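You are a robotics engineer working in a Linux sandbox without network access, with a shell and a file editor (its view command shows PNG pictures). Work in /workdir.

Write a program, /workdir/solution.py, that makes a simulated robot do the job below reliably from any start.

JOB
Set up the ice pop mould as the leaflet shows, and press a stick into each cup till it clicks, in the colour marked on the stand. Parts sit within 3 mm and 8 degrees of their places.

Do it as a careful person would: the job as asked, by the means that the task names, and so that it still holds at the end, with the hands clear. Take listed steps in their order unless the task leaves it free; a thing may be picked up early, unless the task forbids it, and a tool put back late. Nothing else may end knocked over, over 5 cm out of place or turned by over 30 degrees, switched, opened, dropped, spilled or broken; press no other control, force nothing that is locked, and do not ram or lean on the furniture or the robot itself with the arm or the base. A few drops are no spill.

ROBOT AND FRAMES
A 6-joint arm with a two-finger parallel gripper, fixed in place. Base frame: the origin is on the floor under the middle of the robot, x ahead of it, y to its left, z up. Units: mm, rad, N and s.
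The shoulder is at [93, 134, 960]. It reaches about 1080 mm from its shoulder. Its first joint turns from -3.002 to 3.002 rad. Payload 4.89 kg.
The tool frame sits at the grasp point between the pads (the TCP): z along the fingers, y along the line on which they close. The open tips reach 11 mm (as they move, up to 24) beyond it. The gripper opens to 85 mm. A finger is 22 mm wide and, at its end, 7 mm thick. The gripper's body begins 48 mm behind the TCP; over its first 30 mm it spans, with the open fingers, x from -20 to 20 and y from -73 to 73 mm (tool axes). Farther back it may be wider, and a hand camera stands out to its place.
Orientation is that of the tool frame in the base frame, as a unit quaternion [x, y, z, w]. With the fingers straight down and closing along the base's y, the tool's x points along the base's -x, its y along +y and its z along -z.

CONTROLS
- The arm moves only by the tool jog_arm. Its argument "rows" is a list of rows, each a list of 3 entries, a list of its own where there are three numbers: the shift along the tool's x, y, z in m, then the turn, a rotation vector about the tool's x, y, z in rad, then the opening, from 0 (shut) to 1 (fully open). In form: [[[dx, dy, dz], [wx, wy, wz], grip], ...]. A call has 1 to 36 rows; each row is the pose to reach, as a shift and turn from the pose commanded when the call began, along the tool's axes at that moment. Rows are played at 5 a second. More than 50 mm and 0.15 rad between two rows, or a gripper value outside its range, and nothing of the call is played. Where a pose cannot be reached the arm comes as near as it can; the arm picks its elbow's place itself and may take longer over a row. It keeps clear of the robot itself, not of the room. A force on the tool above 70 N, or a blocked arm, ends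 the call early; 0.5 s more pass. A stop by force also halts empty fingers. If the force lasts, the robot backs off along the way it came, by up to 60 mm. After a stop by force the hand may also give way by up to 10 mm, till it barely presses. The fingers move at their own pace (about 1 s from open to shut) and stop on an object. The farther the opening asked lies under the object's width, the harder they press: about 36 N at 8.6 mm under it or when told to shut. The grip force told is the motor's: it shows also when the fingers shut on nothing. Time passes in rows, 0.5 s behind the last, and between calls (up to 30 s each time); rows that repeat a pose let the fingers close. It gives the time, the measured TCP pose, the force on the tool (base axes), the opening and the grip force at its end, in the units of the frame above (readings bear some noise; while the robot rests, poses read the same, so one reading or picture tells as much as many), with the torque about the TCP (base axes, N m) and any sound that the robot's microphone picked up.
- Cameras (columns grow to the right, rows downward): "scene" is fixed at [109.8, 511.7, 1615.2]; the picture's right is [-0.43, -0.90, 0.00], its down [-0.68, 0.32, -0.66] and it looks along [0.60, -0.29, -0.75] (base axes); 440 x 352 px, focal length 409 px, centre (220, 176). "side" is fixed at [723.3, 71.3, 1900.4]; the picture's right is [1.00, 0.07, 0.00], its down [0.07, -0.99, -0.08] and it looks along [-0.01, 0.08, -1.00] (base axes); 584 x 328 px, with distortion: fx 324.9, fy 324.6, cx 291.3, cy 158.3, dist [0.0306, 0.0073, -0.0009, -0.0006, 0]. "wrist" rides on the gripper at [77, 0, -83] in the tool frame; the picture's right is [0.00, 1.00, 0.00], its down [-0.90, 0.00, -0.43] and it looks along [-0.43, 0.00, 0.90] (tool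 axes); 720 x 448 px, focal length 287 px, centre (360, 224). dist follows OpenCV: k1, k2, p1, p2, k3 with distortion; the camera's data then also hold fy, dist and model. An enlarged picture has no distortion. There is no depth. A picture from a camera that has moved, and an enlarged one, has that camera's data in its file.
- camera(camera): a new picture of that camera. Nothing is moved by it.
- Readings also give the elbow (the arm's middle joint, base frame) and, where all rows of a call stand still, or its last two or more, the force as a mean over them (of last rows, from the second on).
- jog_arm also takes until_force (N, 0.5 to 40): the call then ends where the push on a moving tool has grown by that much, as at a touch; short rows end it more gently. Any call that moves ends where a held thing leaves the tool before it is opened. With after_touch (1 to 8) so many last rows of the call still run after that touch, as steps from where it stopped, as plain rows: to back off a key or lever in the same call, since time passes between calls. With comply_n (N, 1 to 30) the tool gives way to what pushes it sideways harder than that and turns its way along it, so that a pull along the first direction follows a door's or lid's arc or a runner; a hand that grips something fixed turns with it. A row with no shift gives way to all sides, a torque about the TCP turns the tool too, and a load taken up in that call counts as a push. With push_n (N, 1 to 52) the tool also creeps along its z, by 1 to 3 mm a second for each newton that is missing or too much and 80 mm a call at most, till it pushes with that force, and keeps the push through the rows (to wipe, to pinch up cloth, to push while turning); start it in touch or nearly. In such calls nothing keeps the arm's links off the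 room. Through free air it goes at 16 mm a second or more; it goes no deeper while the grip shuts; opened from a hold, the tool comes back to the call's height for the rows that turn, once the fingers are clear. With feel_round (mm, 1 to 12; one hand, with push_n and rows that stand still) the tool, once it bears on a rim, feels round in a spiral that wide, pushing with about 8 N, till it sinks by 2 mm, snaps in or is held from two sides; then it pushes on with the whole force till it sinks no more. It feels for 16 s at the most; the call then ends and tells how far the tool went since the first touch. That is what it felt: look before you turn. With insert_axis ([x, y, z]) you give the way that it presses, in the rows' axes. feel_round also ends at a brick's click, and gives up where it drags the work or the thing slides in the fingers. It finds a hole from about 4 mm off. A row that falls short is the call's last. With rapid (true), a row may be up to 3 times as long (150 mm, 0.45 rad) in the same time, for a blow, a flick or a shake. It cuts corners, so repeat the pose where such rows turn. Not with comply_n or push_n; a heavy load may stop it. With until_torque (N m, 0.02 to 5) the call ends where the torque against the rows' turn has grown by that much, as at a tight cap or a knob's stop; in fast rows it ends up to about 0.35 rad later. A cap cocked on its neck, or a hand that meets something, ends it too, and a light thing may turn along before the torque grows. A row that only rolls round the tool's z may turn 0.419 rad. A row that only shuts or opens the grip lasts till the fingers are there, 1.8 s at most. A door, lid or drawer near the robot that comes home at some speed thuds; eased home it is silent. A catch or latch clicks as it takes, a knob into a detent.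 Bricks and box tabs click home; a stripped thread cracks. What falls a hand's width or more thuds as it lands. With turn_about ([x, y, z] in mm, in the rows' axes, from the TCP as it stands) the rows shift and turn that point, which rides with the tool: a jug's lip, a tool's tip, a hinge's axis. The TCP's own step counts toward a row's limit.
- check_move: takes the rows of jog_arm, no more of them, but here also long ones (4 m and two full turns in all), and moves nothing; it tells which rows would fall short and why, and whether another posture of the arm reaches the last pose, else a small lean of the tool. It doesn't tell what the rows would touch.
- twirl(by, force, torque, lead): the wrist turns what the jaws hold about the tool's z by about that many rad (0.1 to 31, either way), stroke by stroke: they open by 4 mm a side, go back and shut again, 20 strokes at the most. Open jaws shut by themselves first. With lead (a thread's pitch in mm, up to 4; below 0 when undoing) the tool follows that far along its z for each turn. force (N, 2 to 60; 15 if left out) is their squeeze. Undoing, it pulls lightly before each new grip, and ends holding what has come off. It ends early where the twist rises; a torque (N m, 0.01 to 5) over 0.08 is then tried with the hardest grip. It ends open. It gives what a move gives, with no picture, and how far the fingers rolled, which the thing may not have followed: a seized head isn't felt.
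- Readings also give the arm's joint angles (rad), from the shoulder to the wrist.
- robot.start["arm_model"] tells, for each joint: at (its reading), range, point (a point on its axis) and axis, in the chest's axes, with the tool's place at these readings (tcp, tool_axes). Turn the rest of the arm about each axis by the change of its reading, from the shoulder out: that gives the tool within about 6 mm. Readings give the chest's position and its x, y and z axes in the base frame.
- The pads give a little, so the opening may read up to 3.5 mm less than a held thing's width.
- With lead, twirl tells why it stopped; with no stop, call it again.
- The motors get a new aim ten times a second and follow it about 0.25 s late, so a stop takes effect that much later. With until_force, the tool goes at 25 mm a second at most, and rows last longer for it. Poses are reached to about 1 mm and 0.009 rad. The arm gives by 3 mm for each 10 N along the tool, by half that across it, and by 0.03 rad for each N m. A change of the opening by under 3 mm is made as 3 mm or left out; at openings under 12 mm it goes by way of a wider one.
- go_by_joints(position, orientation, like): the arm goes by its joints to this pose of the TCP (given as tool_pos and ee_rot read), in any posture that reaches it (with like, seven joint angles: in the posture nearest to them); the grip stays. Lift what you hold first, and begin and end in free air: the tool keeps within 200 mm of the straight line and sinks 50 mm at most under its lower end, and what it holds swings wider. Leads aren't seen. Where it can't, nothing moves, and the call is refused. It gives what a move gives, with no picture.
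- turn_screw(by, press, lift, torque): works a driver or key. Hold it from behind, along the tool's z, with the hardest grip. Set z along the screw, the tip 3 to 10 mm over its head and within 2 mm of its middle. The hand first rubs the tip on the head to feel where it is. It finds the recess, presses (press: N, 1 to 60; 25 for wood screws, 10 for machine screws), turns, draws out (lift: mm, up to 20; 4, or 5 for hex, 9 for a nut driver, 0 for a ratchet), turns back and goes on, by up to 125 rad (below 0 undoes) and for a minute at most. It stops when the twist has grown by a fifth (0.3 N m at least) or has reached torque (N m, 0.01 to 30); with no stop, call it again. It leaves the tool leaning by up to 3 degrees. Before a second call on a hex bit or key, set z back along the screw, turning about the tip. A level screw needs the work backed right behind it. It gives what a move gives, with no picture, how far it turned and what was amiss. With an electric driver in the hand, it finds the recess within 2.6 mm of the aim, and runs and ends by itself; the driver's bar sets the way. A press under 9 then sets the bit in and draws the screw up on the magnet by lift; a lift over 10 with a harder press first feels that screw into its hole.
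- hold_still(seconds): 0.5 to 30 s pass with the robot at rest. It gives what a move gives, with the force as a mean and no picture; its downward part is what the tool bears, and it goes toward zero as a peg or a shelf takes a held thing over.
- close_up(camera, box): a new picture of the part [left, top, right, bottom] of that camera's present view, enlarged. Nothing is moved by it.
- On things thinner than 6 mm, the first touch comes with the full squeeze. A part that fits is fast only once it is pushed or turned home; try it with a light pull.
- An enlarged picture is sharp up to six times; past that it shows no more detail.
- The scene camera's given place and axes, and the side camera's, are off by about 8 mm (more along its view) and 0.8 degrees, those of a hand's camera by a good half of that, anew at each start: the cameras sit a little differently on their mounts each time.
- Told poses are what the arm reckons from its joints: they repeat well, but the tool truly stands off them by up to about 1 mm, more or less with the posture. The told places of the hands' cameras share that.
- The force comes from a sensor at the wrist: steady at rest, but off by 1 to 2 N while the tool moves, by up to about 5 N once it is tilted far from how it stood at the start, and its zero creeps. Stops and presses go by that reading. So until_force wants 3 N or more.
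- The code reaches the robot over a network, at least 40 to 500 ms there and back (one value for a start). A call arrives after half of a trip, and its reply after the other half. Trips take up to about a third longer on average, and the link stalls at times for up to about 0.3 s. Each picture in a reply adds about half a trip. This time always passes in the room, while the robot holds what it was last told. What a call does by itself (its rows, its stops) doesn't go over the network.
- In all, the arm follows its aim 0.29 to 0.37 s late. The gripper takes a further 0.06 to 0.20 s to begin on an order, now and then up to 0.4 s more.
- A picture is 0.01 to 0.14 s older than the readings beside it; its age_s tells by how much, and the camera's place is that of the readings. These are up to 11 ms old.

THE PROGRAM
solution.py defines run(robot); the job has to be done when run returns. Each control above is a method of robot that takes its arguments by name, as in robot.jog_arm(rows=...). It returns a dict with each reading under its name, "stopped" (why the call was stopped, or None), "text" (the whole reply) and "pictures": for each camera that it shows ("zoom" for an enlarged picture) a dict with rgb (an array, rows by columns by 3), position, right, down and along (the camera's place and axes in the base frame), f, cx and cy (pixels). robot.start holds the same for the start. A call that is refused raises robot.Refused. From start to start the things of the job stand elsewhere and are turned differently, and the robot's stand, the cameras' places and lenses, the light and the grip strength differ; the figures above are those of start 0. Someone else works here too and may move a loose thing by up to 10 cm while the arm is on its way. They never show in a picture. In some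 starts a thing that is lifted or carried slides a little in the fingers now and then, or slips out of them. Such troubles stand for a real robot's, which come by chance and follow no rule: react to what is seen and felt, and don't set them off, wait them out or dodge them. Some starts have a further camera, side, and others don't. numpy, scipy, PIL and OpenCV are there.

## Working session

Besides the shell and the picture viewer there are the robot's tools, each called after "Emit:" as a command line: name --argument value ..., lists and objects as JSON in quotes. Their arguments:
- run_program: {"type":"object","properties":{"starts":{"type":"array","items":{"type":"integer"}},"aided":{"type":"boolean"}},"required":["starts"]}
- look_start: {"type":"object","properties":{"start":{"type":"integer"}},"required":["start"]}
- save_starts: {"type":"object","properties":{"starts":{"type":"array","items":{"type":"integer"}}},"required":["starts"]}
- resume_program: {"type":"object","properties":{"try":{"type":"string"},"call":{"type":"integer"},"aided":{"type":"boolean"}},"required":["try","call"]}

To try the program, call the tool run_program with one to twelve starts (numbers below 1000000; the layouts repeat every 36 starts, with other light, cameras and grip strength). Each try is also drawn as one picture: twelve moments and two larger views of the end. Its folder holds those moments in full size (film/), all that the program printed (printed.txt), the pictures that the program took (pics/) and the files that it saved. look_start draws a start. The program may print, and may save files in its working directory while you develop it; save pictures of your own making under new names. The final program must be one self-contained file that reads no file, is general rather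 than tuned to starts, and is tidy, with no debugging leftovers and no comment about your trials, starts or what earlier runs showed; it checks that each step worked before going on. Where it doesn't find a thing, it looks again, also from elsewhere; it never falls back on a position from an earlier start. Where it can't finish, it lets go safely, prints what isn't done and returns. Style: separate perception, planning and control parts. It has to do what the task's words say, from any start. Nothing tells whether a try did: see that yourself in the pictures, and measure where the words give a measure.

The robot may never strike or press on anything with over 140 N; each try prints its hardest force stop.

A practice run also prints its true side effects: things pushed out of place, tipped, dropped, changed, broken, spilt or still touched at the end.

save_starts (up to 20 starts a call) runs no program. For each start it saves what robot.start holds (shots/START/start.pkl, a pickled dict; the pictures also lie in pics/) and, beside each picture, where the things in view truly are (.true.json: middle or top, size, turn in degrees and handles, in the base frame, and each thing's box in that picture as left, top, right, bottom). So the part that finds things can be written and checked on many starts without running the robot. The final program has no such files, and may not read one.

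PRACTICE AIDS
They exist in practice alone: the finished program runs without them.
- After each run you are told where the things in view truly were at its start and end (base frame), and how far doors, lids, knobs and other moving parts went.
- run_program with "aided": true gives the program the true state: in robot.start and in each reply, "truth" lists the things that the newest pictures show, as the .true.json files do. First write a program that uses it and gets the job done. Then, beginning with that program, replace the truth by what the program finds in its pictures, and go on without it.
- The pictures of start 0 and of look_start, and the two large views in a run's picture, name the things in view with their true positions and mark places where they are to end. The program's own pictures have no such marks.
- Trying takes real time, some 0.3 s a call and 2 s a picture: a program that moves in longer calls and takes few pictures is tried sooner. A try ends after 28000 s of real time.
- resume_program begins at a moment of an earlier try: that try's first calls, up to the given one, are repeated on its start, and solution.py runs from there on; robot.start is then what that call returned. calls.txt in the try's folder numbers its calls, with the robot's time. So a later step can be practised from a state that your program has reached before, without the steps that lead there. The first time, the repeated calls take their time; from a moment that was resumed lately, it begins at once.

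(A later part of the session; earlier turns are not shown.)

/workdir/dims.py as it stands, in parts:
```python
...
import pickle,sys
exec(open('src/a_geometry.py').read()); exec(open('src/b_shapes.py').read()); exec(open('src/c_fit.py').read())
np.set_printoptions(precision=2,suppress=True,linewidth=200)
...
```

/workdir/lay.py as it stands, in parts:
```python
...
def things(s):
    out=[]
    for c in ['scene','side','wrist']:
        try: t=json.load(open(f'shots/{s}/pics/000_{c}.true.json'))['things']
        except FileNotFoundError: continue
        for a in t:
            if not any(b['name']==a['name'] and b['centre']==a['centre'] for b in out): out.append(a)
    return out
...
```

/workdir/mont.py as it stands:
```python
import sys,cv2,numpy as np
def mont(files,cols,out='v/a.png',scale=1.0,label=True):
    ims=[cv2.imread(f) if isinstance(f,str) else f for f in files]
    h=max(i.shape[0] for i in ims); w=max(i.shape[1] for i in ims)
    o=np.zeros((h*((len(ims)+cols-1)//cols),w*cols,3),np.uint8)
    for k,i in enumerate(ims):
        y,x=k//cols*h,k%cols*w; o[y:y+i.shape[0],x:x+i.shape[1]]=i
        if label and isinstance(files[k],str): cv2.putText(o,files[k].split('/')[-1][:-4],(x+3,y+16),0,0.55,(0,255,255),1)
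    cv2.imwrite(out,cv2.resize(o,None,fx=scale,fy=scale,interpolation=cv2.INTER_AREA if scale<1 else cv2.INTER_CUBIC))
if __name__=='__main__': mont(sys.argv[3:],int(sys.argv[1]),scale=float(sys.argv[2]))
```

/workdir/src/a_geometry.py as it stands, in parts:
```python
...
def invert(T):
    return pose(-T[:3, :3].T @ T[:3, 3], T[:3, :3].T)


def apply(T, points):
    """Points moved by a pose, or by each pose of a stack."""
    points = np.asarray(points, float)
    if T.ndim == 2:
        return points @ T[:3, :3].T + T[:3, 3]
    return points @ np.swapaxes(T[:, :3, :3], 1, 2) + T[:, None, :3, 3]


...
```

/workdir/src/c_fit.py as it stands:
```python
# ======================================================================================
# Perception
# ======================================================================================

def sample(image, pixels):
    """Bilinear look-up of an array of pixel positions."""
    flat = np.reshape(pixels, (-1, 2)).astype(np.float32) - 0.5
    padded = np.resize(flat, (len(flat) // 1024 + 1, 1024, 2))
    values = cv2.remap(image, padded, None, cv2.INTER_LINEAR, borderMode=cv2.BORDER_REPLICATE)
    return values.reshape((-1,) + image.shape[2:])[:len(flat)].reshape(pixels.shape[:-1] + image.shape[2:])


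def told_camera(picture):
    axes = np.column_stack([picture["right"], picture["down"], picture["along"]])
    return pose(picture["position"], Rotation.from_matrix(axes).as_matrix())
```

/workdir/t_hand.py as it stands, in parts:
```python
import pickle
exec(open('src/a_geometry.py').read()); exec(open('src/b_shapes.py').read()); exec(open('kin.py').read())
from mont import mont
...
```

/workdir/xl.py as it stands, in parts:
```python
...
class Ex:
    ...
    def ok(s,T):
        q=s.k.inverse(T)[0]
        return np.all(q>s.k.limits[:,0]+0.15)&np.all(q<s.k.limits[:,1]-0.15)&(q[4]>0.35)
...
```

Emit:
run_program --starts '[0,1,2,3,4,5]' --aided true

```text
start 0: the program ran to its end; ended at 36 s after 15 calls; force stops 0; side effects: none; picture: runs/008_start0/film.png
truly, at the start (base frame, mm): blue rail middle [655.0, 464.0, 766.0], turned -45.0 degrees; blue rail middle [973.0, 146.0, 766.0], turned -45.0 degrees; mould cup middle [529.0, 569.0, 781.0], turned -155.0 degrees; mould cup middle [440.0, 391.0, 781.0], turned -31.0 degrees; mould cup middle [542.0, 260.0, 781.0], turned 57.0 degrees; mould cup middle [514.0, 332.0, 781.0], turned 67.0 degrees; mould cup middle [563.0, 405.0, 790.0], turned 180.0 degrees; mould cup middle [629.0, 195.0, 781.0], turned 18.0 degrees; red pop stick middle [1008.0, -37.0, 758.0], turned 29.0 degrees; yellow pop stick middle [785.0, 22.0, 763.0], turned -101.0 degrees; green pop stick middle [955.0, 13.0, 802.0], turned -128.0 degrees; red pop stick middle [969.0, -91.0, 763.0], turned -71.0 degrees; yellow pop stick middle [884.0, 127.0, 804.0], turned -45.0 degrees; green pop stick middle [898.0, 64.0, 799.0], turned 147.0 degrees; mould stand middle [742.0, 233.0, 794.0], turned -45.0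 degrees; mould board middle [767.0, 258.0, 775.0], turned -45.0 degrees
truly, at the end (base frame, mm): blue rail middle [655.0, 464.0, 766.0], turned -45.0 degrees; blue rail middle [973.0, 146.0, 766.0], turned -45.0 degrees; mould cup middle [529.0, 569.0, 781.0], turned -155.0 degrees; mould cup middle [440.0, 391.0, 781.0], turned -31.0 degrees; mould cup middle [542.0, 260.0, 781.0], turned 57.0 degrees; mould cup middle [514.0, 332.0, 781.0], turned 67.0 degrees; mould cup middle [563.0, 405.0, 790.0], turned 180.0 degrees; mould cup middle [629.0, 195.0, 781.0], turned 18.0 degrees; red pop stick middle [1008.0, -37.0, 758.0], turned 29.0 degrees; yellow pop stick middle [785.0, 22.0, 763.0], turned -101.0 degrees; green pop stick middle [955.0, 13.0, 802.0], turned -128.0 degrees; red pop stick middle [969.0, -91.0, 763.0], turned -71.0 degrees; yellow pop stick middle [884.0, 127.0, 804.0], turned -45.0 degrees; green pop stick middle [898.0, 64.0, 799.0], turned 147.0 degrees; mould stand middle [742.0, 233.0, 794.0], turned -45.0 degrees; mould board middle [767.0, 258.0, 775.0], turned -45.0 degrees
35.5 [1.843 1.602 1.36  0.005 0.006 0.011]

start 1: the program ran to its end; ended at 36 s after 15 calls; force stops 0; side effects: none; picture: runs/008_start1/film.png
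truly, at the start (base frame, mm): blue rail middle [655.0, 393.0, 766.0], turned -45.0 degrees; blue rail middle [973.0, 75.0, 766.0], turned -45.0 degrees; mould cup middle [511.0, 315.0, 790.0], turned -99.0 degrees; mould cup middle [482.0, 228.0, 781.0], turned 173.0 degrees; mould cup middle [850.0, 217.0, 790.0], turned -9.0 degrees; mould cup middle [478.0, 407.0, 781.0], turned -141.0 degrees; mould cup middle [600.0, 336.0, 790.0], turned -166.0 degrees; mould cup middle [772.0, 277.0, 790.0], turned 118.0 degrees; red pop stick middle [949.0, 198.0, 763.0], turned 7.0 degrees; yellow pop stick middle [737.0, -7.0, 762.0], turned -133.0 degrees; green pop stick middle [893.0, -132.0, 763.0], turned 144.0 degrees; red pop stick middle [960.0, -70.0, 799.0], turned -100.0 degrees; yellow pop stick middle [783.0, -60.0, 763.0], turned -103.0 degrees; green pop stick middle [1038.0, 127.0, 764.0], turned 0.0 degrees; folded orange t-shirt middle [252.0, 622.0, 771.0], turned -44.0 degrees; folded orange t-shirt middle [248.0, 623.0, 750.0], turned -46.0 degrees
truly, at the end (base frame, mm): blue rail middle [655.0, 393.0, 766.0], turned -45.0 degrees; blue rail middle [973.0, 75.0, 766.0], turned -45.0 degrees; mould cup middle [511.0, 315.0, 790.0], turned -99.0 degrees; mould cup middle [482.0, 228.0, 781.0], turned 173.0 degrees; mould cup middle [850.0, 217.0, 790.0], turned -9.0 degrees; mould cup middle [478.0, 407.0, 781.0], turned -141.0 degrees; mould cup middle [600.0, 336.0, 790.0], turned -166.0 degrees; mould cup middle [772.0, 277.0, 790.0], turned 118.0 degrees; red pop stick middle [949.0, 198.0, 763.0], turned 7.0 degrees; yellow pop stick middle [737.0, -7.0, 762.0], turned -133.0 degrees; green pop stick middle [893.0, -132.0, 763.0], turned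 144.0 degrees; red pop stick middle [960.0, -70.0, 799.0], turned -100.0 degrees; yellow pop stick middle [783.0, -60.0, 763.0], turned -103.0 degrees; green pop stick middle [1038.0, 127.0, 764.0], turned 0.0 degrees; mould stand middle [742.0, 163.0, 794.0], turned -45.0 degrees; mould board middle [767.0, 188.0, 775.0], turned -45.0 degrees
35.8 [1.512 1.562 1.099 0.003 0.003 0.004]

start 2: the program ran to its end; ended at 36 s after 15 calls; force stops 0; side effects: none; picture: runs/008_start2/film.png
truly, at the start (base frame, mm): blue rail middle [725.0, 322.0, 766.0], turned -45.0 degrees; blue rail middle [1044.0, 4.0, 766.0], turned -45.0 degrees; mould cup middle [538.0, 358.0, 756.0], turned -126.0 degrees; mould cup middle [489.0, 303.0, 781.0], turned -40.0 degrees; mould cup middle [694.0, 62.0, 781.0], turned -129.0 degrees; mould cup middle [562.0, 197.0, 781.0], turned -152.0 degrees; mould cup middle [661.0, 279.0, 790.0], turned -45.0 degrees; mould cup middle [892.0, 257.0, 781.0], turned 26.0 degrees; red pop stick middle [1017.0, -235.0, 763.0], turned 171.0 degrees; yellow pop stick middle [740.0, -5.0, 763.0], turned 104.0 degrees; green pop stick middle [1122.0, 51.0, 763.0], turned -2.0 degrees; red pop stick middle [1076.0, -159.0, 763.0], turned 54.0 degrees; yellow pop stick middle [955.0, -14.0, 804.0], turned -45.0 degrees; green pop stick middle [953.0, -163.0, 763.0], turned 145.0 degrees; mould stand middle [813.0, 92.0, 794.0], turned -45.0 degrees
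truly, at the end (base frame, mm): blue rail middle [725.0, 322.0, 766.0], turned -45.0 degrees; blue rail middle [1044.0, 4.0, 766.0], turned -45.0 degrees; mould cup middle [538.0, 358.0, 756.0], turned -126.0 degrees; mould cup middle [489.0, 303.0, 781.0], turned -40.0 degrees; mould cup middle [694.0, 62.0, 781.0], turned -129.0 degrees; mould cup middle [562.0, 197.0, 781.0], turned -152.0 degrees; mould cup middle [661.0, 279.0, 790.0], turned -45.0 degrees; mould cup middle [892.0, 257.0, 781.0], turned 26.0 degrees; red pop stick middle [1017.0, -235.0, 763.0], turned 171.0 degrees; yellow pop stick middle [740.0, -5.0, 763.0], turned 104.0 degrees; green pop stick middle [1122.0, 51.0, 763.0], turned -2.0 degrees; red pop stick middle [1076.0, -159.0, 763.0], turned 54.0 degrees; yellow pop stick middle [955.0, -14.0, 804.0], turned -45.0 degrees; green pop stick middle [953.0, -163.0, 763.0], turned 145.0 degrees; mould stand middle [813.0, 92.0, 794.0], turned -45.0 degrees; mould board middle [838.0, 117.0, 775.0], turned -45.0 degrees
35.9 [1.3   1.558 1.471 0.006 0.007 0.006]

start 3: the program ran to its end; ended at 36 s after 15 calls; force stops 0; side effects: none; picture: runs/008_start3/film.png
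truly, at the start (base frame, mm): blue rail middle [619.0, 429.0, 766.0], turned -45.0 degrees; blue rail middle [938.0, 110.0, 766.0], turned -45.0 degrees; mould cup middle [368.0, 368.0, 781.0], turned 88.0 degrees; mould cup middle [528.0, 371.0, 790.0], turned 146.0 degrees; mould cup middle [555.0, 177.0, 781.0], turned -77.0 degrees; mould cup middle [423.0, 437.0, 781.0], turned -144.0 degrees; mould cup middle [495.0, 533.0, 781.0], turned 52.0 degrees; mould cup middle [684.0, 506.0, 781.0], turned -164.0 degrees; red pop stick middle [1007.0, -37.0, 763.0], turned -139.0 degrees; yellow pop stick middle [644.0, 75.0, 763.0], turned -19.0 degrees; green pop stick middle [888.0, -118.0, 763.0], turned -54.0 degrees; red pop stick middle [938.0, -88.0, 762.0], turned 161.0 degrees; yellow pop stick middle [748.0, 7.0, 763.0], turned -16.0 degrees; green pop stick middle [838.0, -54.0, 763.0], turned 141.0 degrees; folded orange t-shirt middle [216.0, 658.0, 771.0], turned -44.0 degrees
truly, at the end (base frame, mm): blue rail middle [619.0, 429.0, 766.0], turned -45.0 degrees; blue rail middle [938.0, 110.0, 766.0], turned -45.0 degrees; mould cup middle [368.0, 368.0, 781.0], turned 88.0 degrees; mould cup middle [528.0, 371.0, 790.0], turned 146.0 degrees; mould cup middle [555.0, 177.0, 781.0], turned -77.0 degrees; mould cup middle [423.0, 437.0, 781.0], turned -144.0 degrees; mould cup middle [495.0, 533.0, 781.0], turned 52.0 degrees; mould cup middle [684.0, 506.0, 781.0], turned -164.0 degrees; red pop stick middle [1007.0, -37.0, 763.0], turned -139.0 degrees; yellow pop stick middle [644.0, 75.0, 763.0], turned -19.0 degrees; green pop stick middle [888.0, -118.0, 763.0], turned -54.0 degrees; red pop stick middle [938.0, -88.0, 762.0], turned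 161.0 degrees; yellow pop stick middle [748.0, 7.0, 763.0], turned -16.0 degrees; green pop stick middle [838.0, -54.0, 763.0], turned 141.0 degrees; mould stand middle [707.0, 198.0, 794.0], turned -45.0 degrees; mould board middle [732.0, 223.0, 775.0], turned -45.0 degrees
35.9 [1.642 0.606 1.183 0.004 0.005 0.007]

start 4: the program ran to its end; ended at 35 s after 15 calls; force stops 0; side effects: none; picture: runs/008_start4/film.png
truly, at the start (base frame, mm): blue rail middle [584.0, 393.0, 766.0], turned -45.0 degrees; blue rail middle [902.0, 75.0, 766.0], turned -45.0 degrees; mould cup middle [520.0, 376.0, 790.0], turned -124.0 degrees; mould cup middle [412.0, 460.0, 781.0], turned 6.0 degrees; mould cup middle [520.0, 132.0, 781.0], turned -64.0 degrees; mould cup middle [383.0, 276.0, 781.0], turned -52.0 degrees; mould cup middle [327.0, 340.0, 781.0], turned 171.0 degrees; mould cup middle [558.0, 270.0, 790.0], turned -55.0 degrees; red pop stick middle [859.0, 11.0, 804.0], turned -45.0 degrees; yellow pop stick middle [719.0, -29.0, 763.0], turned 118.0 degrees; green pop stick middle [967.0, -75.0, 763.0], turned -103.0 degrees; red pop stick middle [916.0, -216.0, 763.0], turned 82.0 degrees; yellow pop stick middle [632.0, 24.0, 763.0], turned -11.0 degrees; green pop stick middle [777.0, -126.0, 763.0], turned 135.0 degrees; mould stand middle [672.0, 163.0, 794.0], turned -45.0 degrees; mould board middle [696.0, 188.0, 775.0], turned -45.0 degrees
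truly, at the end (base frame, mm): blue rail middle [584.0, 393.0, 766.0], turned -45.0 degrees; blue rail middle [902.0, 75.0, 766.0], turned -45.0 degrees; mould cup middle [520.0, 376.0, 790.0], turned -124.0 degrees; mould cup middle [412.0, 460.0, 781.0], turned 6.0 degrees; mould cup middle [520.0, 132.0, 781.0], turned -64.0 degrees; mould cup middle [383.0, 276.0, 781.0], turned -52.0 degrees; mould cup middle [327.0, 340.0, 781.0], turned 171.0 degrees; mould cup middle [558.0, 270.0, 790.0], turned -55.0 degrees; red pop stick middle [859.0, 11.0, 804.0], turned -45.0 degrees; yellow pop stick middle [719.0, -29.0, 763.0], turned 118.0 degrees; green pop stick middle [967.0, -75.0, 763.0], turned -103.0 degrees; red pop stick middle [916.0, -216.0, 763.0], turned 82.0 degrees; yellow pop stick middle [632.0, 24.0, 763.0], turned -11.0 degrees; green pop stick middle [777.0, -126.0, 763.0], turned 135.0 degrees; mould stand middle [672.0, 163.0, 794.0], turned -45.0 degrees; mould board middle [696.0, 188.0, 775.0], turned -45.0 degrees
35.0 [1.225 1.544 1.086 0.007 0.005 0.005]

start 5: the program ran to its end; ended at 34 s after 15 calls; force stops 0; side effects: none; picture: runs/008_start5/film.png
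truly, at the start (base frame, mm): blue rail middle [584.0, 393.0, 766.0], turned -45.0 degrees; blue rail middle [902.0, 75.0, 766.0], turned -45.0 degrees; mould cup middle [356.0, 424.0, 781.0], turned 108.0 degrees; mould cup middle [457.0, 331.0, 790.0], turned 0.0 degrees; mould cup middle [469.0, 165.0, 781.0], turned -115.0 degrees; mould cup middle [470.0, 400.0, 790.0], turned -45.0 degrees; mould cup middle [444.0, 470.0, 781.0], turned 147.0 degrees; mould cup middle [757.0, 226.0, 790.0], turned -61.0 degrees; red pop stick middle [946.0, 125.0, 763.0], turned 90.0 degrees; yellow pop stick middle [724.0, -76.0, 763.0], turned -140.0 degrees; green pop stick middle [901.0, -135.0, 763.0], turned -109.0 degrees; red pop stick middle [950.0, -84.0, 762.0], turned 35.0 degrees; yellow pop stick middle [813.0, 57.0, 804.0], turned -45.0 degrees; green pop stick middle [780.0, -158.0, 763.0], turned -93.0 degrees; mould stand middle [672.0, 163.0, 794.0], turned -45.0 degrees; mould board middle [696.0, 188.0, 775.0], turned -45.0 degrees
truly, at the end (base frame, mm): blue rail middle [584.0, 393.0, 766.0], turned -45.0 degrees; blue rail middle [902.0, 75.0, 766.0], turned -45.0 degrees; mould cup middle [356.0, 424.0, 781.0], turned 108.0 degrees; mould cup middle [457.0, 331.0, 790.0], turned 0.0 degrees; mould cup middle [469.0, 165.0, 781.0], turned -115.0 degrees; mould cup middle [470.0, 400.0, 790.0], turned -45.0 degrees; mould cup middle [444.0, 470.0, 781.0], turned 147.0 degrees; mould cup middle [757.0, 226.0, 790.0], turned -61.0 degrees; red pop stick middle [946.0, 125.0, 763.0], turned 90.0 degrees; yellow pop stick middle [724.0, -76.0, 763.0], turned -140.0 degrees; green pop stick middle [901.0, -135.0, 763.0], turned -109.0 degrees;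 red pop stick middle [950.0, -84.0, 762.0], turned 35.0 degrees; yellow pop stick middle [813.0, 57.0, 804.0], turned -45.0 degrees; green pop stick middle [780.0, -158.0, 763.0], turned -93.0 degrees; mould stand middle [672.0, 163.0, 794.0], turned -45.0 degrees; mould board middle [696.0, 188.0, 775.0], turned -45.0 degrees
34.3 [0.694 0.336 0.788 0.004 0.005 0.006]
```

Emit:
run_program --starts '[12,14,19,24,27,30]' --aided true

```text
start 12: the program ran to its end; ended at 35 s after 15 calls; force stops 0; side effects: none; picture: runs/009_start12/film.png
truly, at the start (base frame, mm): blue rail middle [690.0, 287.0, 766.0], turned -45.0 degrees; blue rail middle [1008.0, -31.0, 766.0], turned -45.0 degrees; mould cup middle [544.0, 175.0, 781.0], turned -22.0 degrees; mould cup middle [441.0, 253.0, 781.0], turned 154.0 degrees; mould cup middle [593.0, 40.0, 781.0], turned -99.0 degrees; mould cup middle [564.0, 253.0, 790.0], turned -41.0 degrees; mould cup middle [528.0, 332.0, 781.0], turned 150.0 degrees; mould cup middle [910.0, 183.0, 781.0], turned 38.0 degrees; red pop stick middle [861.0, -164.0, 763.0], turned -28.0 degrees; yellow pop stick middle [724.0, -70.0, 763.0], turned -137.0 degrees; green pop stick middle [1100.0, -233.0, 763.0], turned -161.0 degrees; red pop stick middle [1011.0, -141.0, 804.0], turned -45.0 degrees; yellow pop stick middle [766.0, -127.0, 763.0], turned 105.0 degrees; green pop stick middle [1101.0, -154.0, 763.0], turned 59.0 degrees; mould stand middle [778.0, 57.0, 794.0], turned -45.0 degrees
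truly, at the end (base frame, mm): blue rail middle [690.0, 287.0, 766.0], turned -45.0 degrees; blue rail middle [1008.0, -31.0, 766.0], turned -45.0 degrees; mould cup middle [544.0, 175.0, 781.0], turned -22.0 degrees; mould cup middle [441.0, 253.0, 781.0], turned 154.0 degrees; mould cup middle [593.0, 40.0, 781.0], turned -99.0 degrees; mould cup middle [564.0, 253.0, 790.0], turned -41.0 degrees; mould cup middle [528.0, 332.0, 781.0], turned 150.0 degrees; mould cup middle [910.0, 183.0, 781.0], turned 38.0 degrees; red pop stick middle [861.0, -164.0, 763.0], turned -28.0 degrees; yellow pop stick middle [724.0, -70.0, 763.0], turned -137.0 degrees; green pop stick middle [1100.0, -233.0, 763.0], turned -161.0 degrees; red pop stick middle [1011.0, -141.0, 804.0], turned -45.0 degrees; yellow pop stick middle [766.0, -127.0, 763.0], turned 105.0 degrees; green pop stick middle [1101.0, -154.0, 763.0], turned 59.0 degrees; mould stand middle [778.0, 57.0, 794.0], turned -45.0 degrees; mould board middle [803.0, 81.0, 775.0], turned -45.0 degrees
34.8 [1.723 1.51  0.616 0.004 0.005 0.01 ]

start 14: the program ran to its end; ended at 36 s after 15 calls; force stops 0; side effects: none; picture: runs/009_start14/film.png
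truly, at the start (base frame, mm): blue rail middle [725.0, 393.0, 766.0], turned -45.0 degrees; blue rail middle [1044.0, 75.0, 766.0], turned -45.0 degrees; mould cup middle [501.0, 320.0, 756.0], turned -55.0 degrees; mould cup middle [664.0, 363.0, 790.0], turned -42.0 degrees; mould cup middle [665.0, 115.0, 781.0], turned 139.0 degrees; mould cup middle [555.0, 479.0, 781.0], turned -85.0 degrees; mould cup middle [527.0, 414.0, 781.0], turned 59.0 degrees; mould cup middle [944.0, 267.0, 781.0], turned -49.0 degrees; red pop stick middle [976.0, -12.0, 799.0], turned 170.0 degrees; yellow pop stick middle [906.0, 8.0, 804.0], turned -45.0 degrees; green pop stick middle [1084.0, -88.0, 763.0], turned -140.0 degrees; red pop stick middle [980.0, -163.0, 763.0], turned 167.0 degrees; yellow pop stick middle [761.0, 20.0, 763.0], turned 150.0 degrees; green pop stick middle [876.0, -74.0, 763.0], turned 83.0 degrees; folded orange t-shirt middle [322.0, 622.0, 771.0], turned -44.0 degrees; folded orange t-shirt middle [319.0, 623.0, 750.0], turned -46.0 degrees
truly, at the end (base frame, mm): blue rail middle [725.0, 393.0, 766.0], turned -45.0 degrees; blue rail middle [1044.0, 75.0, 766.0], turned -45.0 degrees; mould cup middle [501.0, 320.0, 756.0], turned -55.0 degrees; mould cup middle [664.0, 363.0, 790.0], turned -42.0 degrees; mould cup middle [665.0, 115.0, 781.0], turned 139.0 degrees; mould cup middle [555.0, 479.0, 781.0], turned -85.0 degrees; mould cup middle [527.0, 414.0, 781.0], turned 59.0 degrees; mould cup middle [944.0, 267.0, 781.0], turned -49.0 degrees; red pop stick middle [976.0, -12.0, 799.0], turned 170.0 degrees; yellow pop stick middle [906.0, 8.0, 804.0], turned -45.0 degrees; green pop stick middle [1084.0, -88.0, 763.0], turned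 -140.0 degrees; red pop stick middle [980.0, -163.0, 763.0], turned 167.0 degrees; yellow pop stick middle [761.0, 20.0, 763.0], turned 150.0 degrees; green pop stick middle [876.0, -74.0, 763.0], turned 83.0 degrees; mould stand middle [813.0, 163.0, 794.0], turned -45.0 degrees; mould board middle [838.0, 188.0, 775.0], turned -45.0 degrees
35.8 [1.537 1.25  1.469 0.004 0.007 0.008]

start 19: the program ran to its end; ended at 35 s after 15 calls; force stops 0; side effects: none; picture: runs/009_start19/film.png
truly, at the start (base frame, mm): blue rail middle [725.0, 393.0, 766.0], turned -45.0 degrees; blue rail middle [1044.0, 75.0, 766.0], turned -45.0 degrees; mould cup middle [491.0, 407.0, 781.0], turned 64.0 degrees; mould cup middle [553.0, 232.0, 781.0], turned -25.0 degrees; mould cup middle [698.0, 262.0, 790.0], turned 155.0 degrees; mould cup middle [519.0, 303.0, 756.0], turned -51.0 degrees; mould cup middle [593.0, 369.0, 790.0], turned 134.0 degrees; mould cup middle [677.0, 139.0, 781.0], turned -147.0 degrees; red pop stick middle [1101.0, 115.0, 763.0], turned 110.0 degrees; yellow pop stick middle [836.0, -23.0, 763.0], turned 112.0 degrees; green pop stick middle [986.0, -167.0, 763.0], turned 39.0 degrees; red pop stick middle [911.0, -109.0, 763.0], turned 154.0 degrees; yellow pop stick middle [752.0, 47.0, 763.0], turned 29.0 degrees; green pop stick middle [1065.0, -57.0, 804.0], turned -106.0 degrees; mould stand middle [813.0, 163.0, 794.0], turned -45.0 degrees
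truly, at the end (base frame, mm): blue rail middle [725.0, 393.0, 766.0], turned -45.0 degrees; blue rail middle [1044.0, 75.0, 766.0], turned -45.0 degrees; mould cup middle [491.0, 407.0, 781.0], turned 64.0 degrees; mould cup middle [553.0, 232.0, 781.0], turned -25.0 degrees; mould cup middle [698.0, 262.0, 790.0], turned 155.0 degrees; mould cup middle [519.0, 303.0, 756.0], turned -51.0 degrees; mould cup middle [593.0, 369.0, 790.0], turned 134.0 degrees; mould cup middle [677.0, 139.0, 781.0], turned -147.0 degrees; red pop stick middle [1101.0, 115.0, 763.0], turned 110.0 degrees; yellow pop stick middle [836.0, -23.0, 763.0], turned 112.0 degrees; green pop stick middle [986.0, -167.0, 763.0], turned 39.0 degrees; red pop stick middle [911.0, -109.0, 763.0], turned 154.0 degrees; yellow pop stick middle [752.0, 47.0, 763.0], turned 29.0 degrees; green pop stick middle [1065.0, -57.0, 804.0], turned -106.0 degrees; mould stand middle [813.0, 163.0, 794.0], turned -45.0 degrees; mould board middle [838.0, 188.0, 775.0], turned -45.0 degrees
35.1 [0.603 0.701 1.251 0.008 0.007 0.003]

start 24: the program ran to its end; ended at 36 s after 15 calls; force stops 0; side effects: none; picture: runs/009_start24/film.png
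truly, at the start (base frame, mm): blue rail middle [725.0, 323.0, 766.0], turned -45.0 degrees; blue rail middle [1044.0, 4.0, 766.0], turned -45.0 degrees; mould cup middle [490.0, 243.0, 781.0], turned -70.0 degrees; mould cup middle [532.0, 372.0, 781.0], turned 72.0 degrees; mould cup middle [913.0, 155.0, 790.0], turned 137.0 degrees; mould cup middle [566.0, 177.0, 781.0], turned -125.0 degrees; mould cup middle [607.0, 418.0, 781.0], turned -54.0 degrees; mould cup middle [711.0, 230.0, 790.0], turned -45.0 degrees; red pop stick middle [1095.0, 48.0, 763.0], turned -57.0 degrees; yellow pop stick middle [931.0, -37.0, 799.0], turned 61.0 degrees; green pop stick middle [1043.0, -208.0, 763.0], turned -126.0 degrees; red pop stick middle [977.0, -196.0, 763.0], turned -43.0 degrees; yellow pop stick middle [846.0, -132.0, 763.0], turned -142.0 degrees; green pop stick middle [952.0, -109.0, 804.0], turned -45.0 degrees; folded orange t-shirt middle [322.0, 552.0, 771.0], turned -44.0 degrees; folded orange t-shirt middle [319.0, 553.0, 750.0], turned -46.0 degrees
truly, at the end (base frame, mm): blue rail middle [725.0, 323.0, 766.0], turned -45.0 degrees; blue rail middle [1044.0, 4.0, 766.0], turned -45.0 degrees; mould cup middle [490.0, 243.0, 781.0], turned -70.0 degrees; mould cup middle [532.0, 372.0, 781.0], turned 72.0 degrees; mould cup middle [913.0, 155.0, 790.0], turned 137.0 degrees; mould cup middle [566.0, 177.0, 781.0], turned -125.0 degrees; mould cup middle [607.0, 418.0, 781.0], turned -54.0 degrees; mould cup middle [711.0, 230.0, 790.0], turned -45.0 degrees; red pop stick middle [1095.0, 48.0, 763.0], turned -57.0 degrees; yellow pop stick middle [931.0, -37.0, 799.0], turned 61.0 degrees; green pop stick middle [1043.0, -208.0, 763.0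], turned -126.0 degrees; red pop stick middle [977.0, -196.0, 763.0], turned -43.0 degrees; yellow pop stick middle [846.0, -132.0, 763.0], turned -142.0 degrees; green pop stick middle [952.0, -109.0, 804.0], turned -45.0 degrees; mould stand middle [813.0, 92.0, 794.0], turned -45.0 degrees; mould board middle [838.0, 117.0, 775.0], turned -45.0 degrees
36.0 [1.314 0.644 0.651 0.002 0.006 0.004]

start 27: the program ran to its end; ended at 40 s after 15 calls; force stops 0; side effects: none; picture: runs/009_start27/film.png
truly, at the start (base frame, mm): blue rail middle [619.0, 429.0, 766.0], turned -45.0 degrees; blue rail middle [938.0, 110.0, 766.0], turned -45.0 degrees; mould cup middle [495.0, 529.0, 781.0], turned 115.0 degrees; mould cup middle [524.0, 373.0, 790.0], turned 94.0 degrees; mould cup middle [817.0, 271.0, 790.0], turned 166.0 degrees; mould cup middle [429.0, 460.0, 757.0], turned 38.0 degrees; mould cup middle [396.0, 372.0, 781.0], turned 39.0 degrees; mould cup middle [781.0, 392.0, 781.0], turned 106.0 degrees; red pop stick middle [1004.0, 150.0, 763.0], turned 170.0 degrees; yellow pop stick middle [639.0, 71.0, 763.0], turned 140.0 degrees; green pop stick middle [955.0, 191.0, 758.0], turned -64.0 degrees; red pop stick middle [874.0, -142.0, 763.0], turned -156.0 degrees; yellow pop stick middle [849.0, 92.0, 804.0], turned -45.0 degrees; green pop stick middle [981.0, -44.0, 763.0], turned -131.0 degrees; mould stand middle [707.0, 198.0, 794.0], turned -45.0 degrees; mould board middle [732.0, 223.0, 775.0], turned -45.0 degrees
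truly, at the end (base frame, mm): blue rail middle [619.0, 429.0, 766.0], turned -45.0 degrees; blue rail middle [938.0, 110.0, 766.0], turned -45.0 degrees; mould cup middle [495.0, 529.0, 781.0], turned 115.0 degrees; mould cup middle [524.0, 373.0, 790.0], turned 94.0 degrees; mould cup middle [817.0, 271.0, 790.0], turned 166.0 degrees; mould cup middle [429.0, 460.0, 757.0], turned 38.0 degrees; mould cup middle [396.0, 372.0, 781.0], turned 39.0 degrees; mould cup middle [781.0, 392.0, 781.0], turned 106.0 degrees; red pop stick middle [1004.0, 150.0, 763.0], turned 170.0 degrees; yellow pop stick middle [639.0, 71.0, 763.0], turned 140.0 degrees; green pop stick middle [955.0, 191.0, 758.0], turned -64.0 degrees; red pop stick middle [874.0, -142.0, 763.0], turned -156.0 degrees; yellow pop stick middle [849.0, 92.0, 804.0], turned -45.0 degrees; green pop stick middle [981.0, -44.0, 763.0], turned -131.0 degrees; mould stand middle [707.0, 198.0, 794.0], turned -45.0 degrees; mould board middle [732.0, 223.0, 775.0], turned -45.0 degrees
39.7 [1.131 0.404 1.253 0.006 0.005 0.007]

start 30: the program ran to its end; ended at 36 s after 15 calls; force stops 0; side effects: none; picture: runs/009_start30/film.png
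truly, at the start (base frame, mm): blue rail middle [619.0, 358.0, 766.0], turned -45.0 degrees; blue rail middle [938.0, 40.0, 766.0], turned -45.0 degrees; mould cup middle [428.0, 391.0, 781.0], turned -65.0 degrees; mould cup middle [479.0, 269.0, 790.0], turned 161.0 degrees; mould cup middle [752.0, 330.0, 781.0], turned -118.0 degrees; mould cup middle [388.0, 288.0, 756.0], turned -31.0 degrees; mould cup middle [479.0, 434.0, 781.0], turned 117.0 degrees; mould cup middle [817.0, 184.0, 790.0], turned -132.0 degrees; red pop stick middle [1035.0, 58.0, 763.0], turned 174.0 degrees; yellow pop stick middle [745.0, -85.0, 763.0], turned 94.0 degrees; green pop stick middle [869.0, -47.0, 799.0], turned 31.0 degrees; red pop stick middle [842.0, -211.0, 763.0], turned -140.0 degrees; yellow pop stick middle [849.0, 21.0, 804.0], turned -45.0 degrees; green pop stick middle [957.0, -153.0, 763.0], turned 16.0 degrees; mould stand middle [707.0, 127.0, 794.0], turned -45.0 degrees
truly, at the end (base frame, mm): blue rail middle [619.0, 358.0, 766.0], turned -45.0 degrees; blue rail middle [938.0, 40.0, 766.0], turned -45.0 degrees; mould cup middle [428.0, 391.0, 781.0], turned -65.0 degrees; mould cup middle [479.0, 269.0, 790.0], turned 161.0 degrees; mould cup middle [752.0, 330.0, 781.0], turned -118.0 degrees; mould cup middle [388.0, 288.0, 756.0], turned -31.0 degrees; mould cup middle [479.0, 434.0, 781.0], turned 117.0 degrees; mould cup middle [817.0, 184.0, 790.0], turned -132.0 degrees; red pop stick middle [1035.0, 58.0, 763.0], turned 174.0 degrees; yellow pop stick middle [745.0, -85.0, 763.0], turned 94.0 degrees; green pop stick middle [869.0, -47.0, 799.0], turned 31.0 degrees; red pop stick middle [842.0, -211.0, 763.0], turned -140.0 degrees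; yellow pop stick middle [849.0, 21.0, 804.0], turned -45.0 degrees; green pop stick middle [957.0, -153.0, 763.0], turned 16.0 degrees; mould stand middle [707.0, 127.0, 794.0], turned -45.0 degrees; mould board middle [732.0, 152.0, 775.0], turned -45.0 degrees
35.7 [0.842 1.787 0.668 0.004 0.004 0.006]
```

```bash
cd /workdir && ls runs/008_start1 runs/008_start1/pics && python3 mont.py 2 1 $(ls runs/008_start1/pics/*wrist.png | tail -7)
```

```text
runs/008_start1:
calls.txt
film
film.png
log.pkl
pics
printed.txt
solution.py

runs/008_start1/pics:
000_scene.json
000_scene.png
000_side.json
000_side.png
000_wrist.json
000_wrist.png
003_wrist.json
003_wrist.png
005_wrist.json
005_wrist.png
008_wrist.json
008_wrist.png
012_wrist.json
012_wrist.png
015_wrist.json
015_wrist.png
018_wrist.json
018_wrist.png
020_wrist.json
020_wrist.png
```

View /workdir/v/a.png

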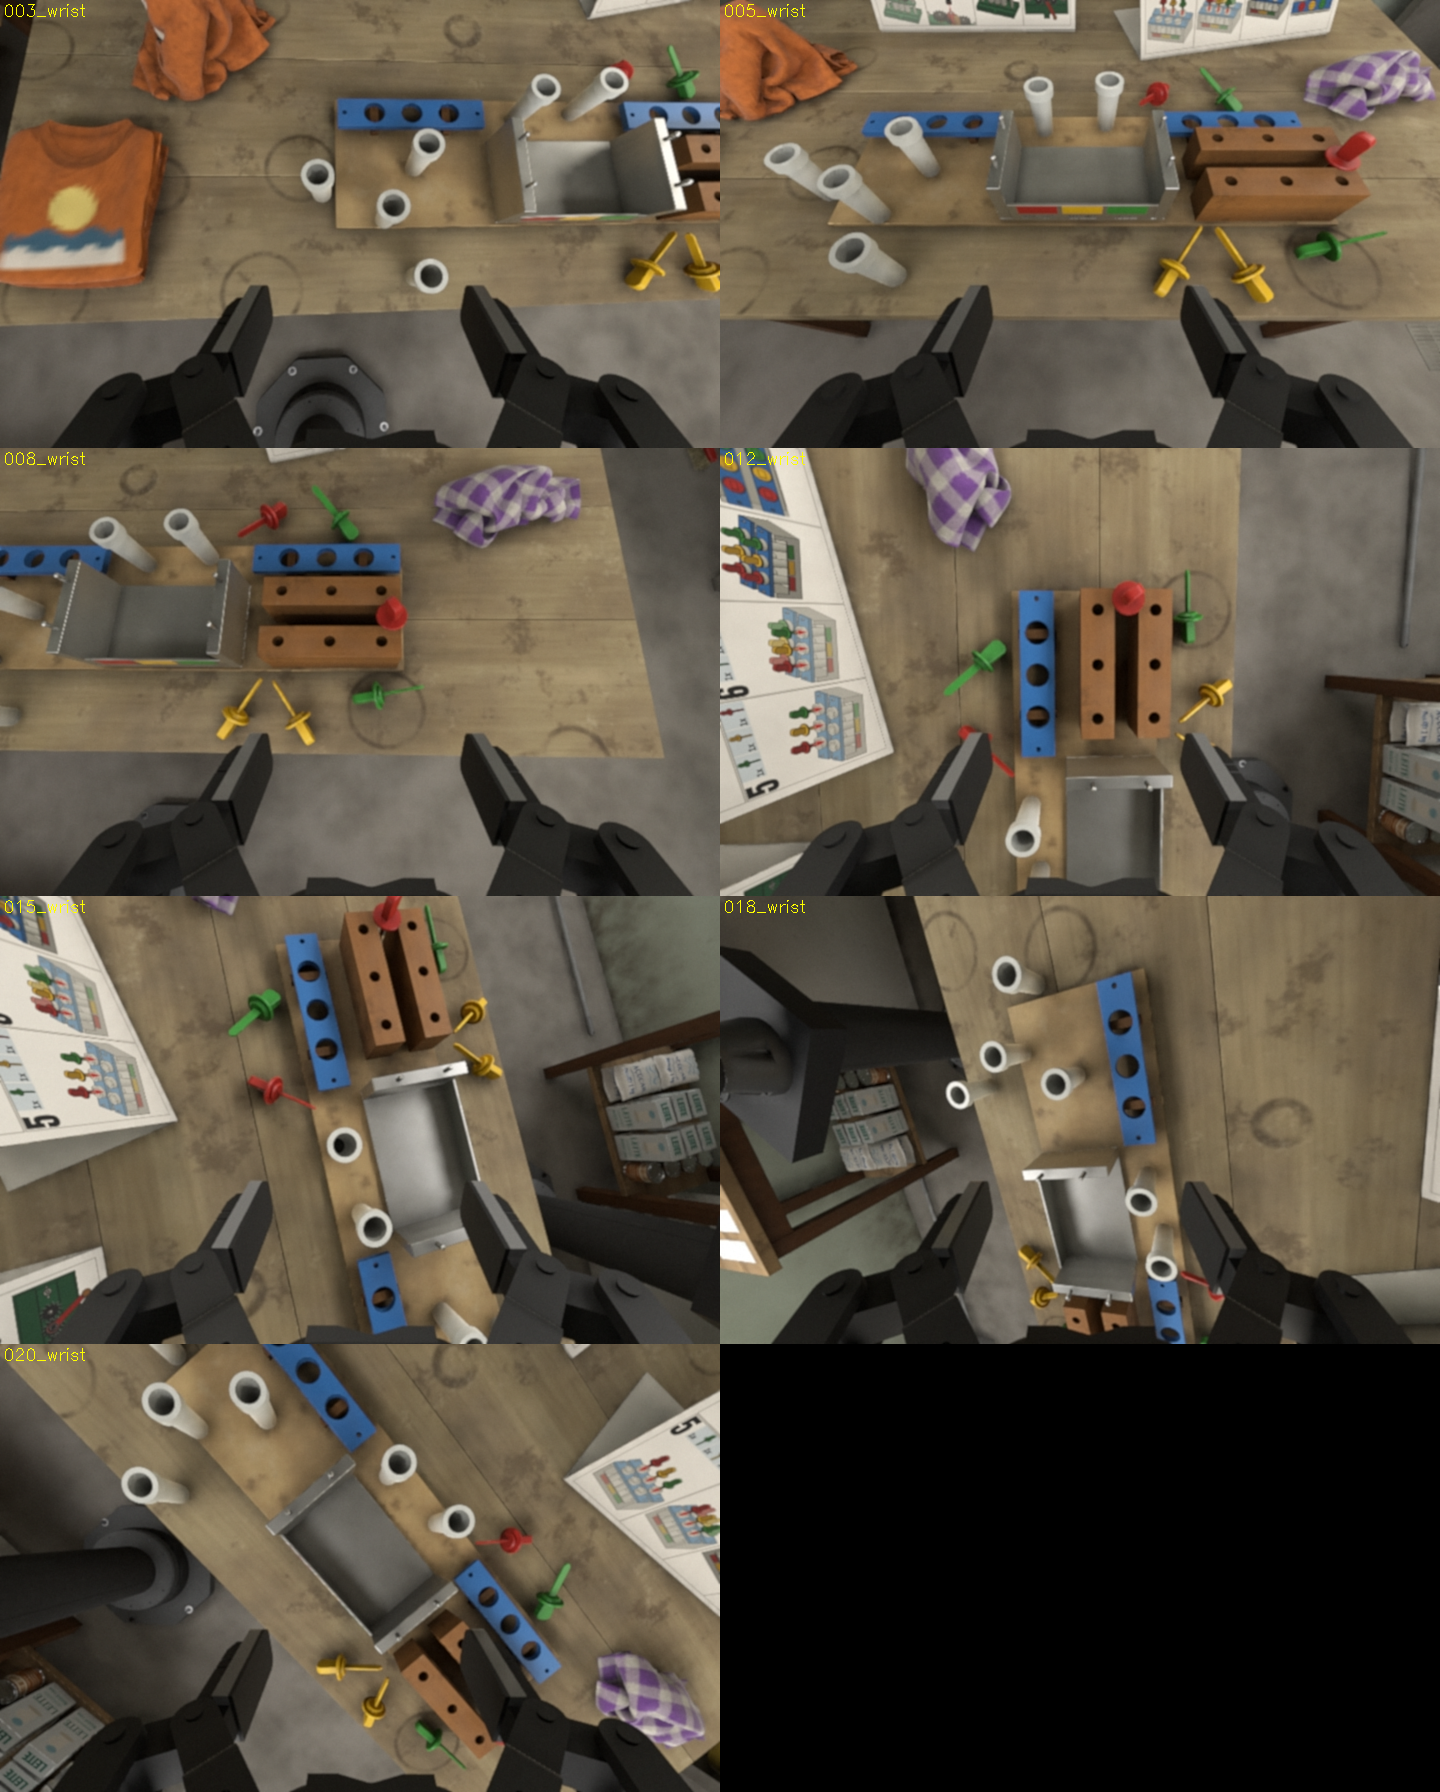

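```bash
cd /workdir && python3 - <<'E'
import pickle,glob,cv2
from mont import mont
ims=[]
for r in sorted(glob.glob('runs/00[89]_*')):
    L=pickle.load(open(r+'/log.pkl','rb')); im=L['log'][1]['pic']['rgb'][:330,:,::-1].copy(); cv2.putText(im,r[-8:],(3,320),0,0.6,(0,255,255),1); ims.append(im)
mont(ims,2)
E
```

```text
(no output)
```

View /workdir/v/a.png

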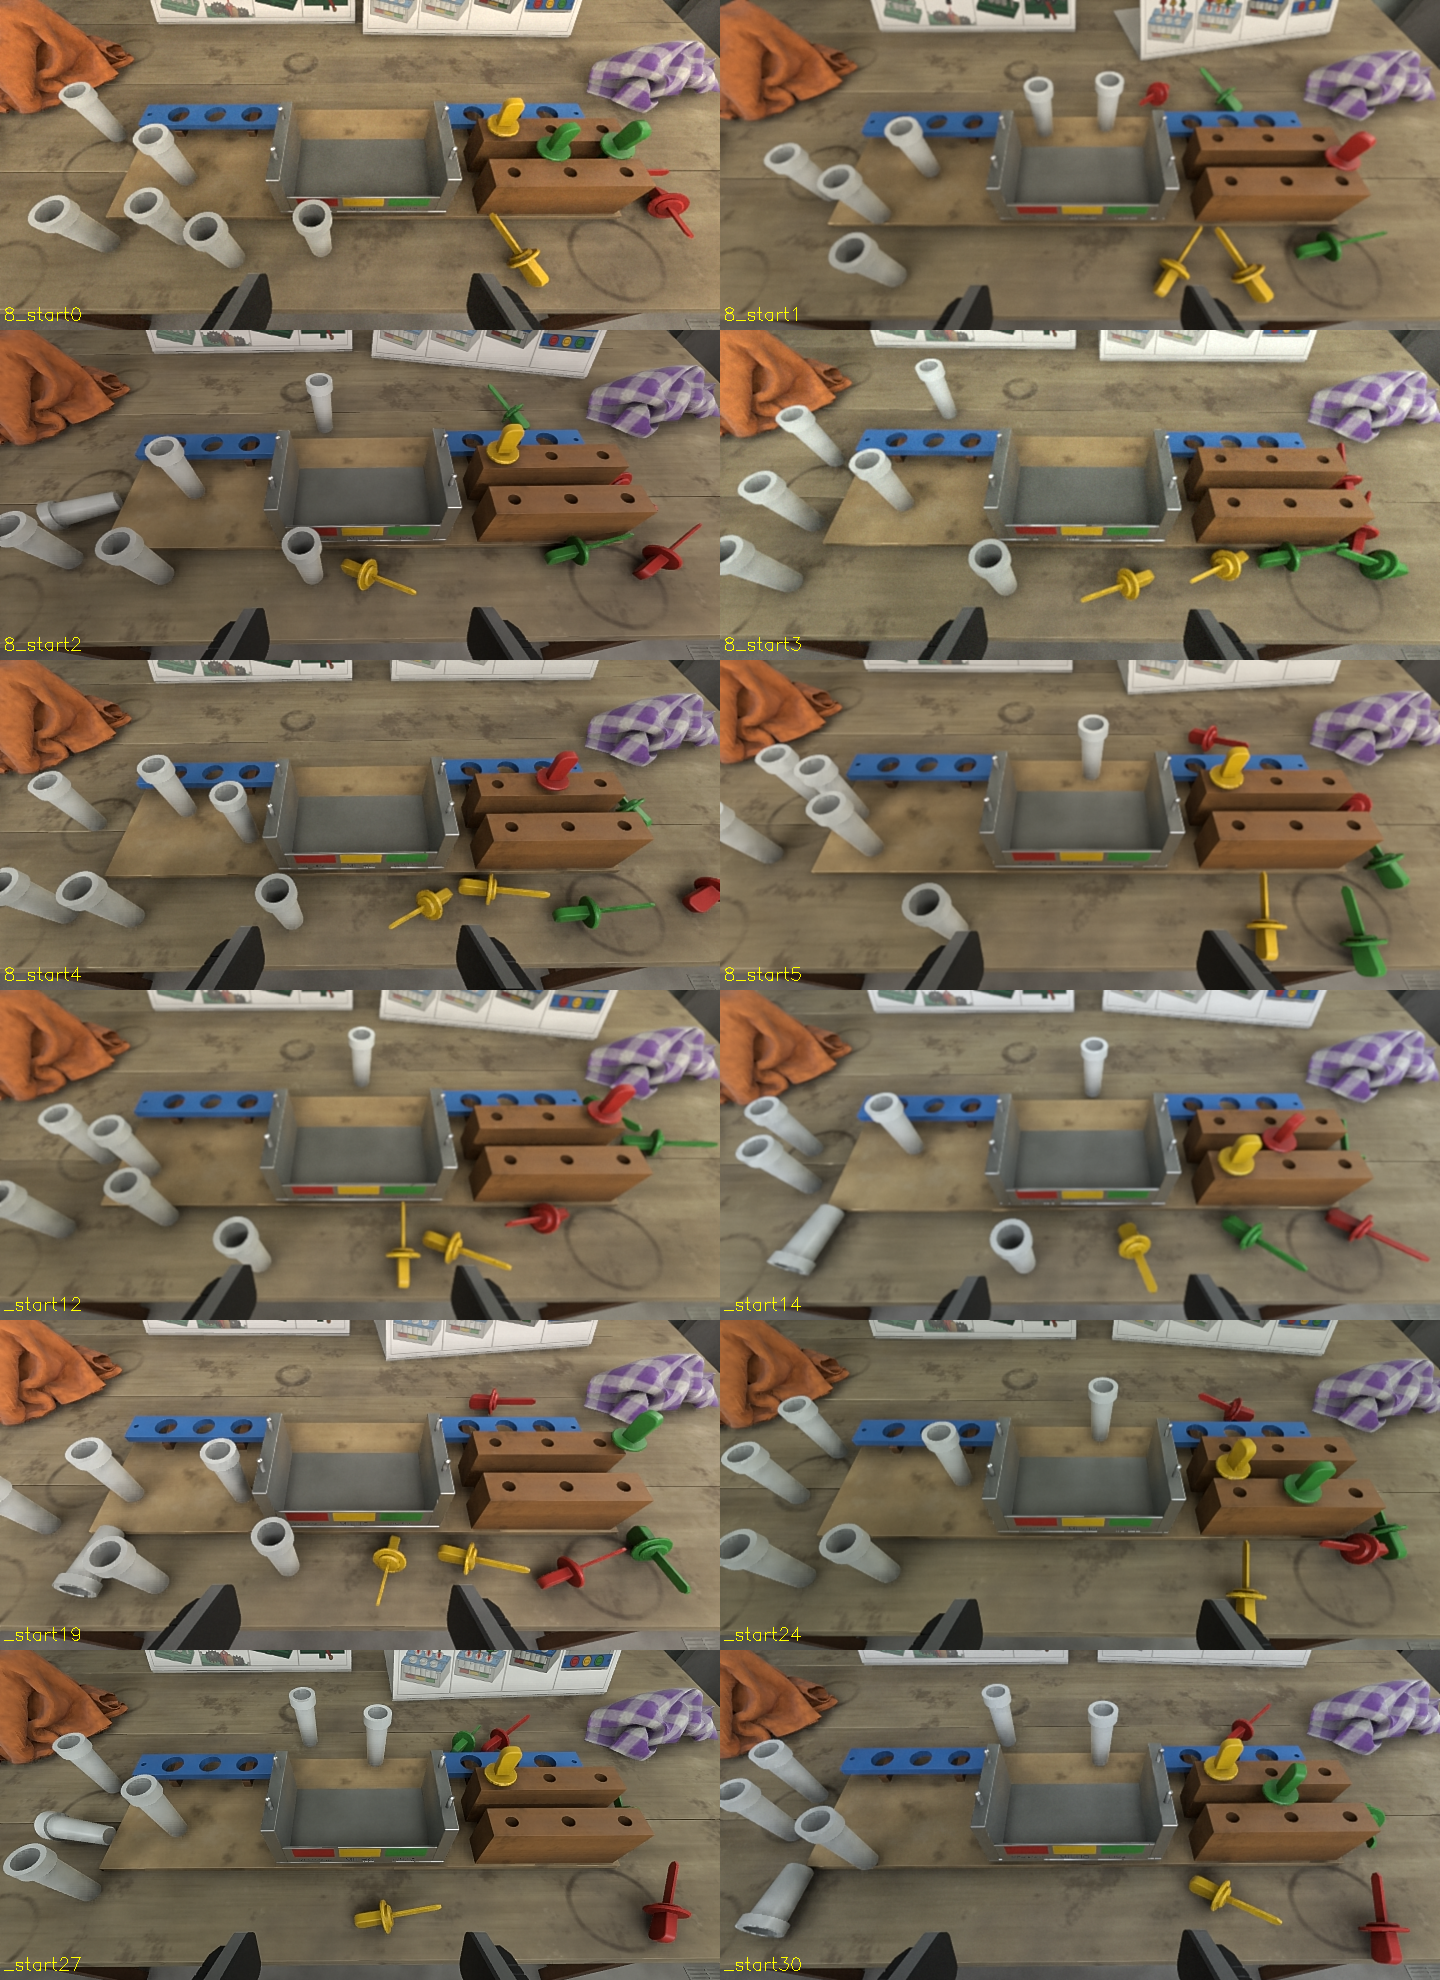

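```bash
cd /workdir && python3 - <<'E'
import pickle,glob,cv2,numpy as np
exec(open('src/a_geometry.py').read()); exec(open('src/b_shapes.py').read()); exec(open('src/c_fit.py').read())
np.set_printoptions(precision=2,suppress=True,linewidth=200)
import lay
S={}
for r in sorted(glob.glob('runs/00[89]_*')):
    L=pickle.load(open(r+'/log.pkl','rb')); B=L['B']; s=int(r.split('start')[1])
    T=lay.things(s); meds=[]
    for e in L['log']:
        p=e['pic']; C=invert(B)@told_camera(p)
        def look(P):
            Pc=apply(invert(C),P); uv=Pc[:,:2]/Pc[:,2:]*p['f']+[p['cx'],p['cy']]; ok=(Pc[:,2]>0)&(uv>2).all(1)&(uv<[718,280]).all(1)
            return sample(p['rgb'].astype('f4'),uv[ok]) if ok.any() else np.zeros((0,3))
        g=np.array([(x,y,0) for x in range(-400,420,10) for y in list(range(-150,-90,10))+list(range(170,260,10))],float)
        meds.append(np.median(look(g),0))
    meds=np.array(meds); m=np.median(meds,0)
    print(s,m,np.log(m[[0,2]]/m[1]),meds[:,1]/m[1],'spread',np.std(np.log(meds[:,[0,2]]/meds[:,1:2]),0))
    S[s]=(m,L)
# chroma histogram after normalising
H=[]
for s in (0,3,19,30):
    m,L=S[s]; im=np.concatenate([cv2.GaussianBlur(L['log'][i]['pic']['rgb'][40:290].astype('f4'),(0,0),0.8) for i in (0,1,2,6)])
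    c=im/m*np.array([125,112,88.]); n=c/c.sum(2,keepdims=True)
    u=((n[...,0]-n[...,1]+0.45)*600).astype(int).clip(0,699); v=((n[...,2]-(n[...,0]+n[...,1])/2+0.5)*600).astype(int).clip(0,599)
    o=np.full((600,700,3),255,np.uint8); k=c.max(2)>50; o[v[k],u[k]]=c[k][:,::-1].clip(0,255)
    for t in np.arange(-.4,.7,.1): cv2.putText(o,'%.1f'%t,(int((t+.45)*600)-8,595),0,.35,0); cv2.putText(o,'%.1f'%t,(0,int((t+.5)*600)+3),0,.35,0)
    H.append(o)
from mont import mont
mont(H,2)
E
```

```text
0 [129.45 111.67  83.94] [ 0.15 -0.29] [1.12 1.07 0.89 0.99 1.13 1.   1.  ] spread [0. 0.]
1 [121.73 106.29  80.98] [ 0.14 -0.27] [1.02 1.   0.9  1.01 1.   1.07 0.98] spread [0. 0.]
2 [109.04  95.36  74.51] [ 0.13 -0.25] [1.   1.   0.98 0.88 0.99 1.08 1.03] spread [0.   0.01]
3 [133.9  122.41  94.47] [ 0.09 -0.26] [0.94 1.02 0.98 0.96 1.05 1.   1.12] spread [0.01 0.  ]
4 [128.95 114.64  89.31] [ 0.12 -0.25] [1.   0.91 0.89 1.01 1.04 1.07 0.97] spread [0.01 0.01]
5 [122.08 107.5   83.23] [ 0.13 -0.26] [0.94 1.   0.97 0.99 1.01 1.06 1.06] spread [0.   0.01]
12 [126.5  112.63  86.86] [ 0.12 -0.26] [1.   1.   0.93 1.01 1.06 1.   0.98] spread [0.01 0.01]
14 [127.79 117.    97.7 ] [ 0.09 -0.18] [1.08 0.99 0.95 1.   1.   1.19 1.18] spread [0.01 0.01]
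19 [123.   108.37  85.79] [ 0.13 -0.23] [0.98 1.05 0.94 0.88 1.05 1.03 1.  ] spread [0.01 0.01]
24 [122.46 113.71  89.28] [ 0.07 -0.24] [1.03 0.86 0.91 0.91 1.08 1.02 1.  ] spread [0.01 0.01]
27 [107.19  98.25  77.79] [ 0.09 -0.23] [1.07 0.98 0.9  0.98 1.   1.07 1.08] spread [0.01 0.01]
30 [110.19 100.69  83.63] [ 0.09 -0.19] [1.07 1.   0.84 0.99 0.98 1.12 1.04] spread [0.01 0.01]
```

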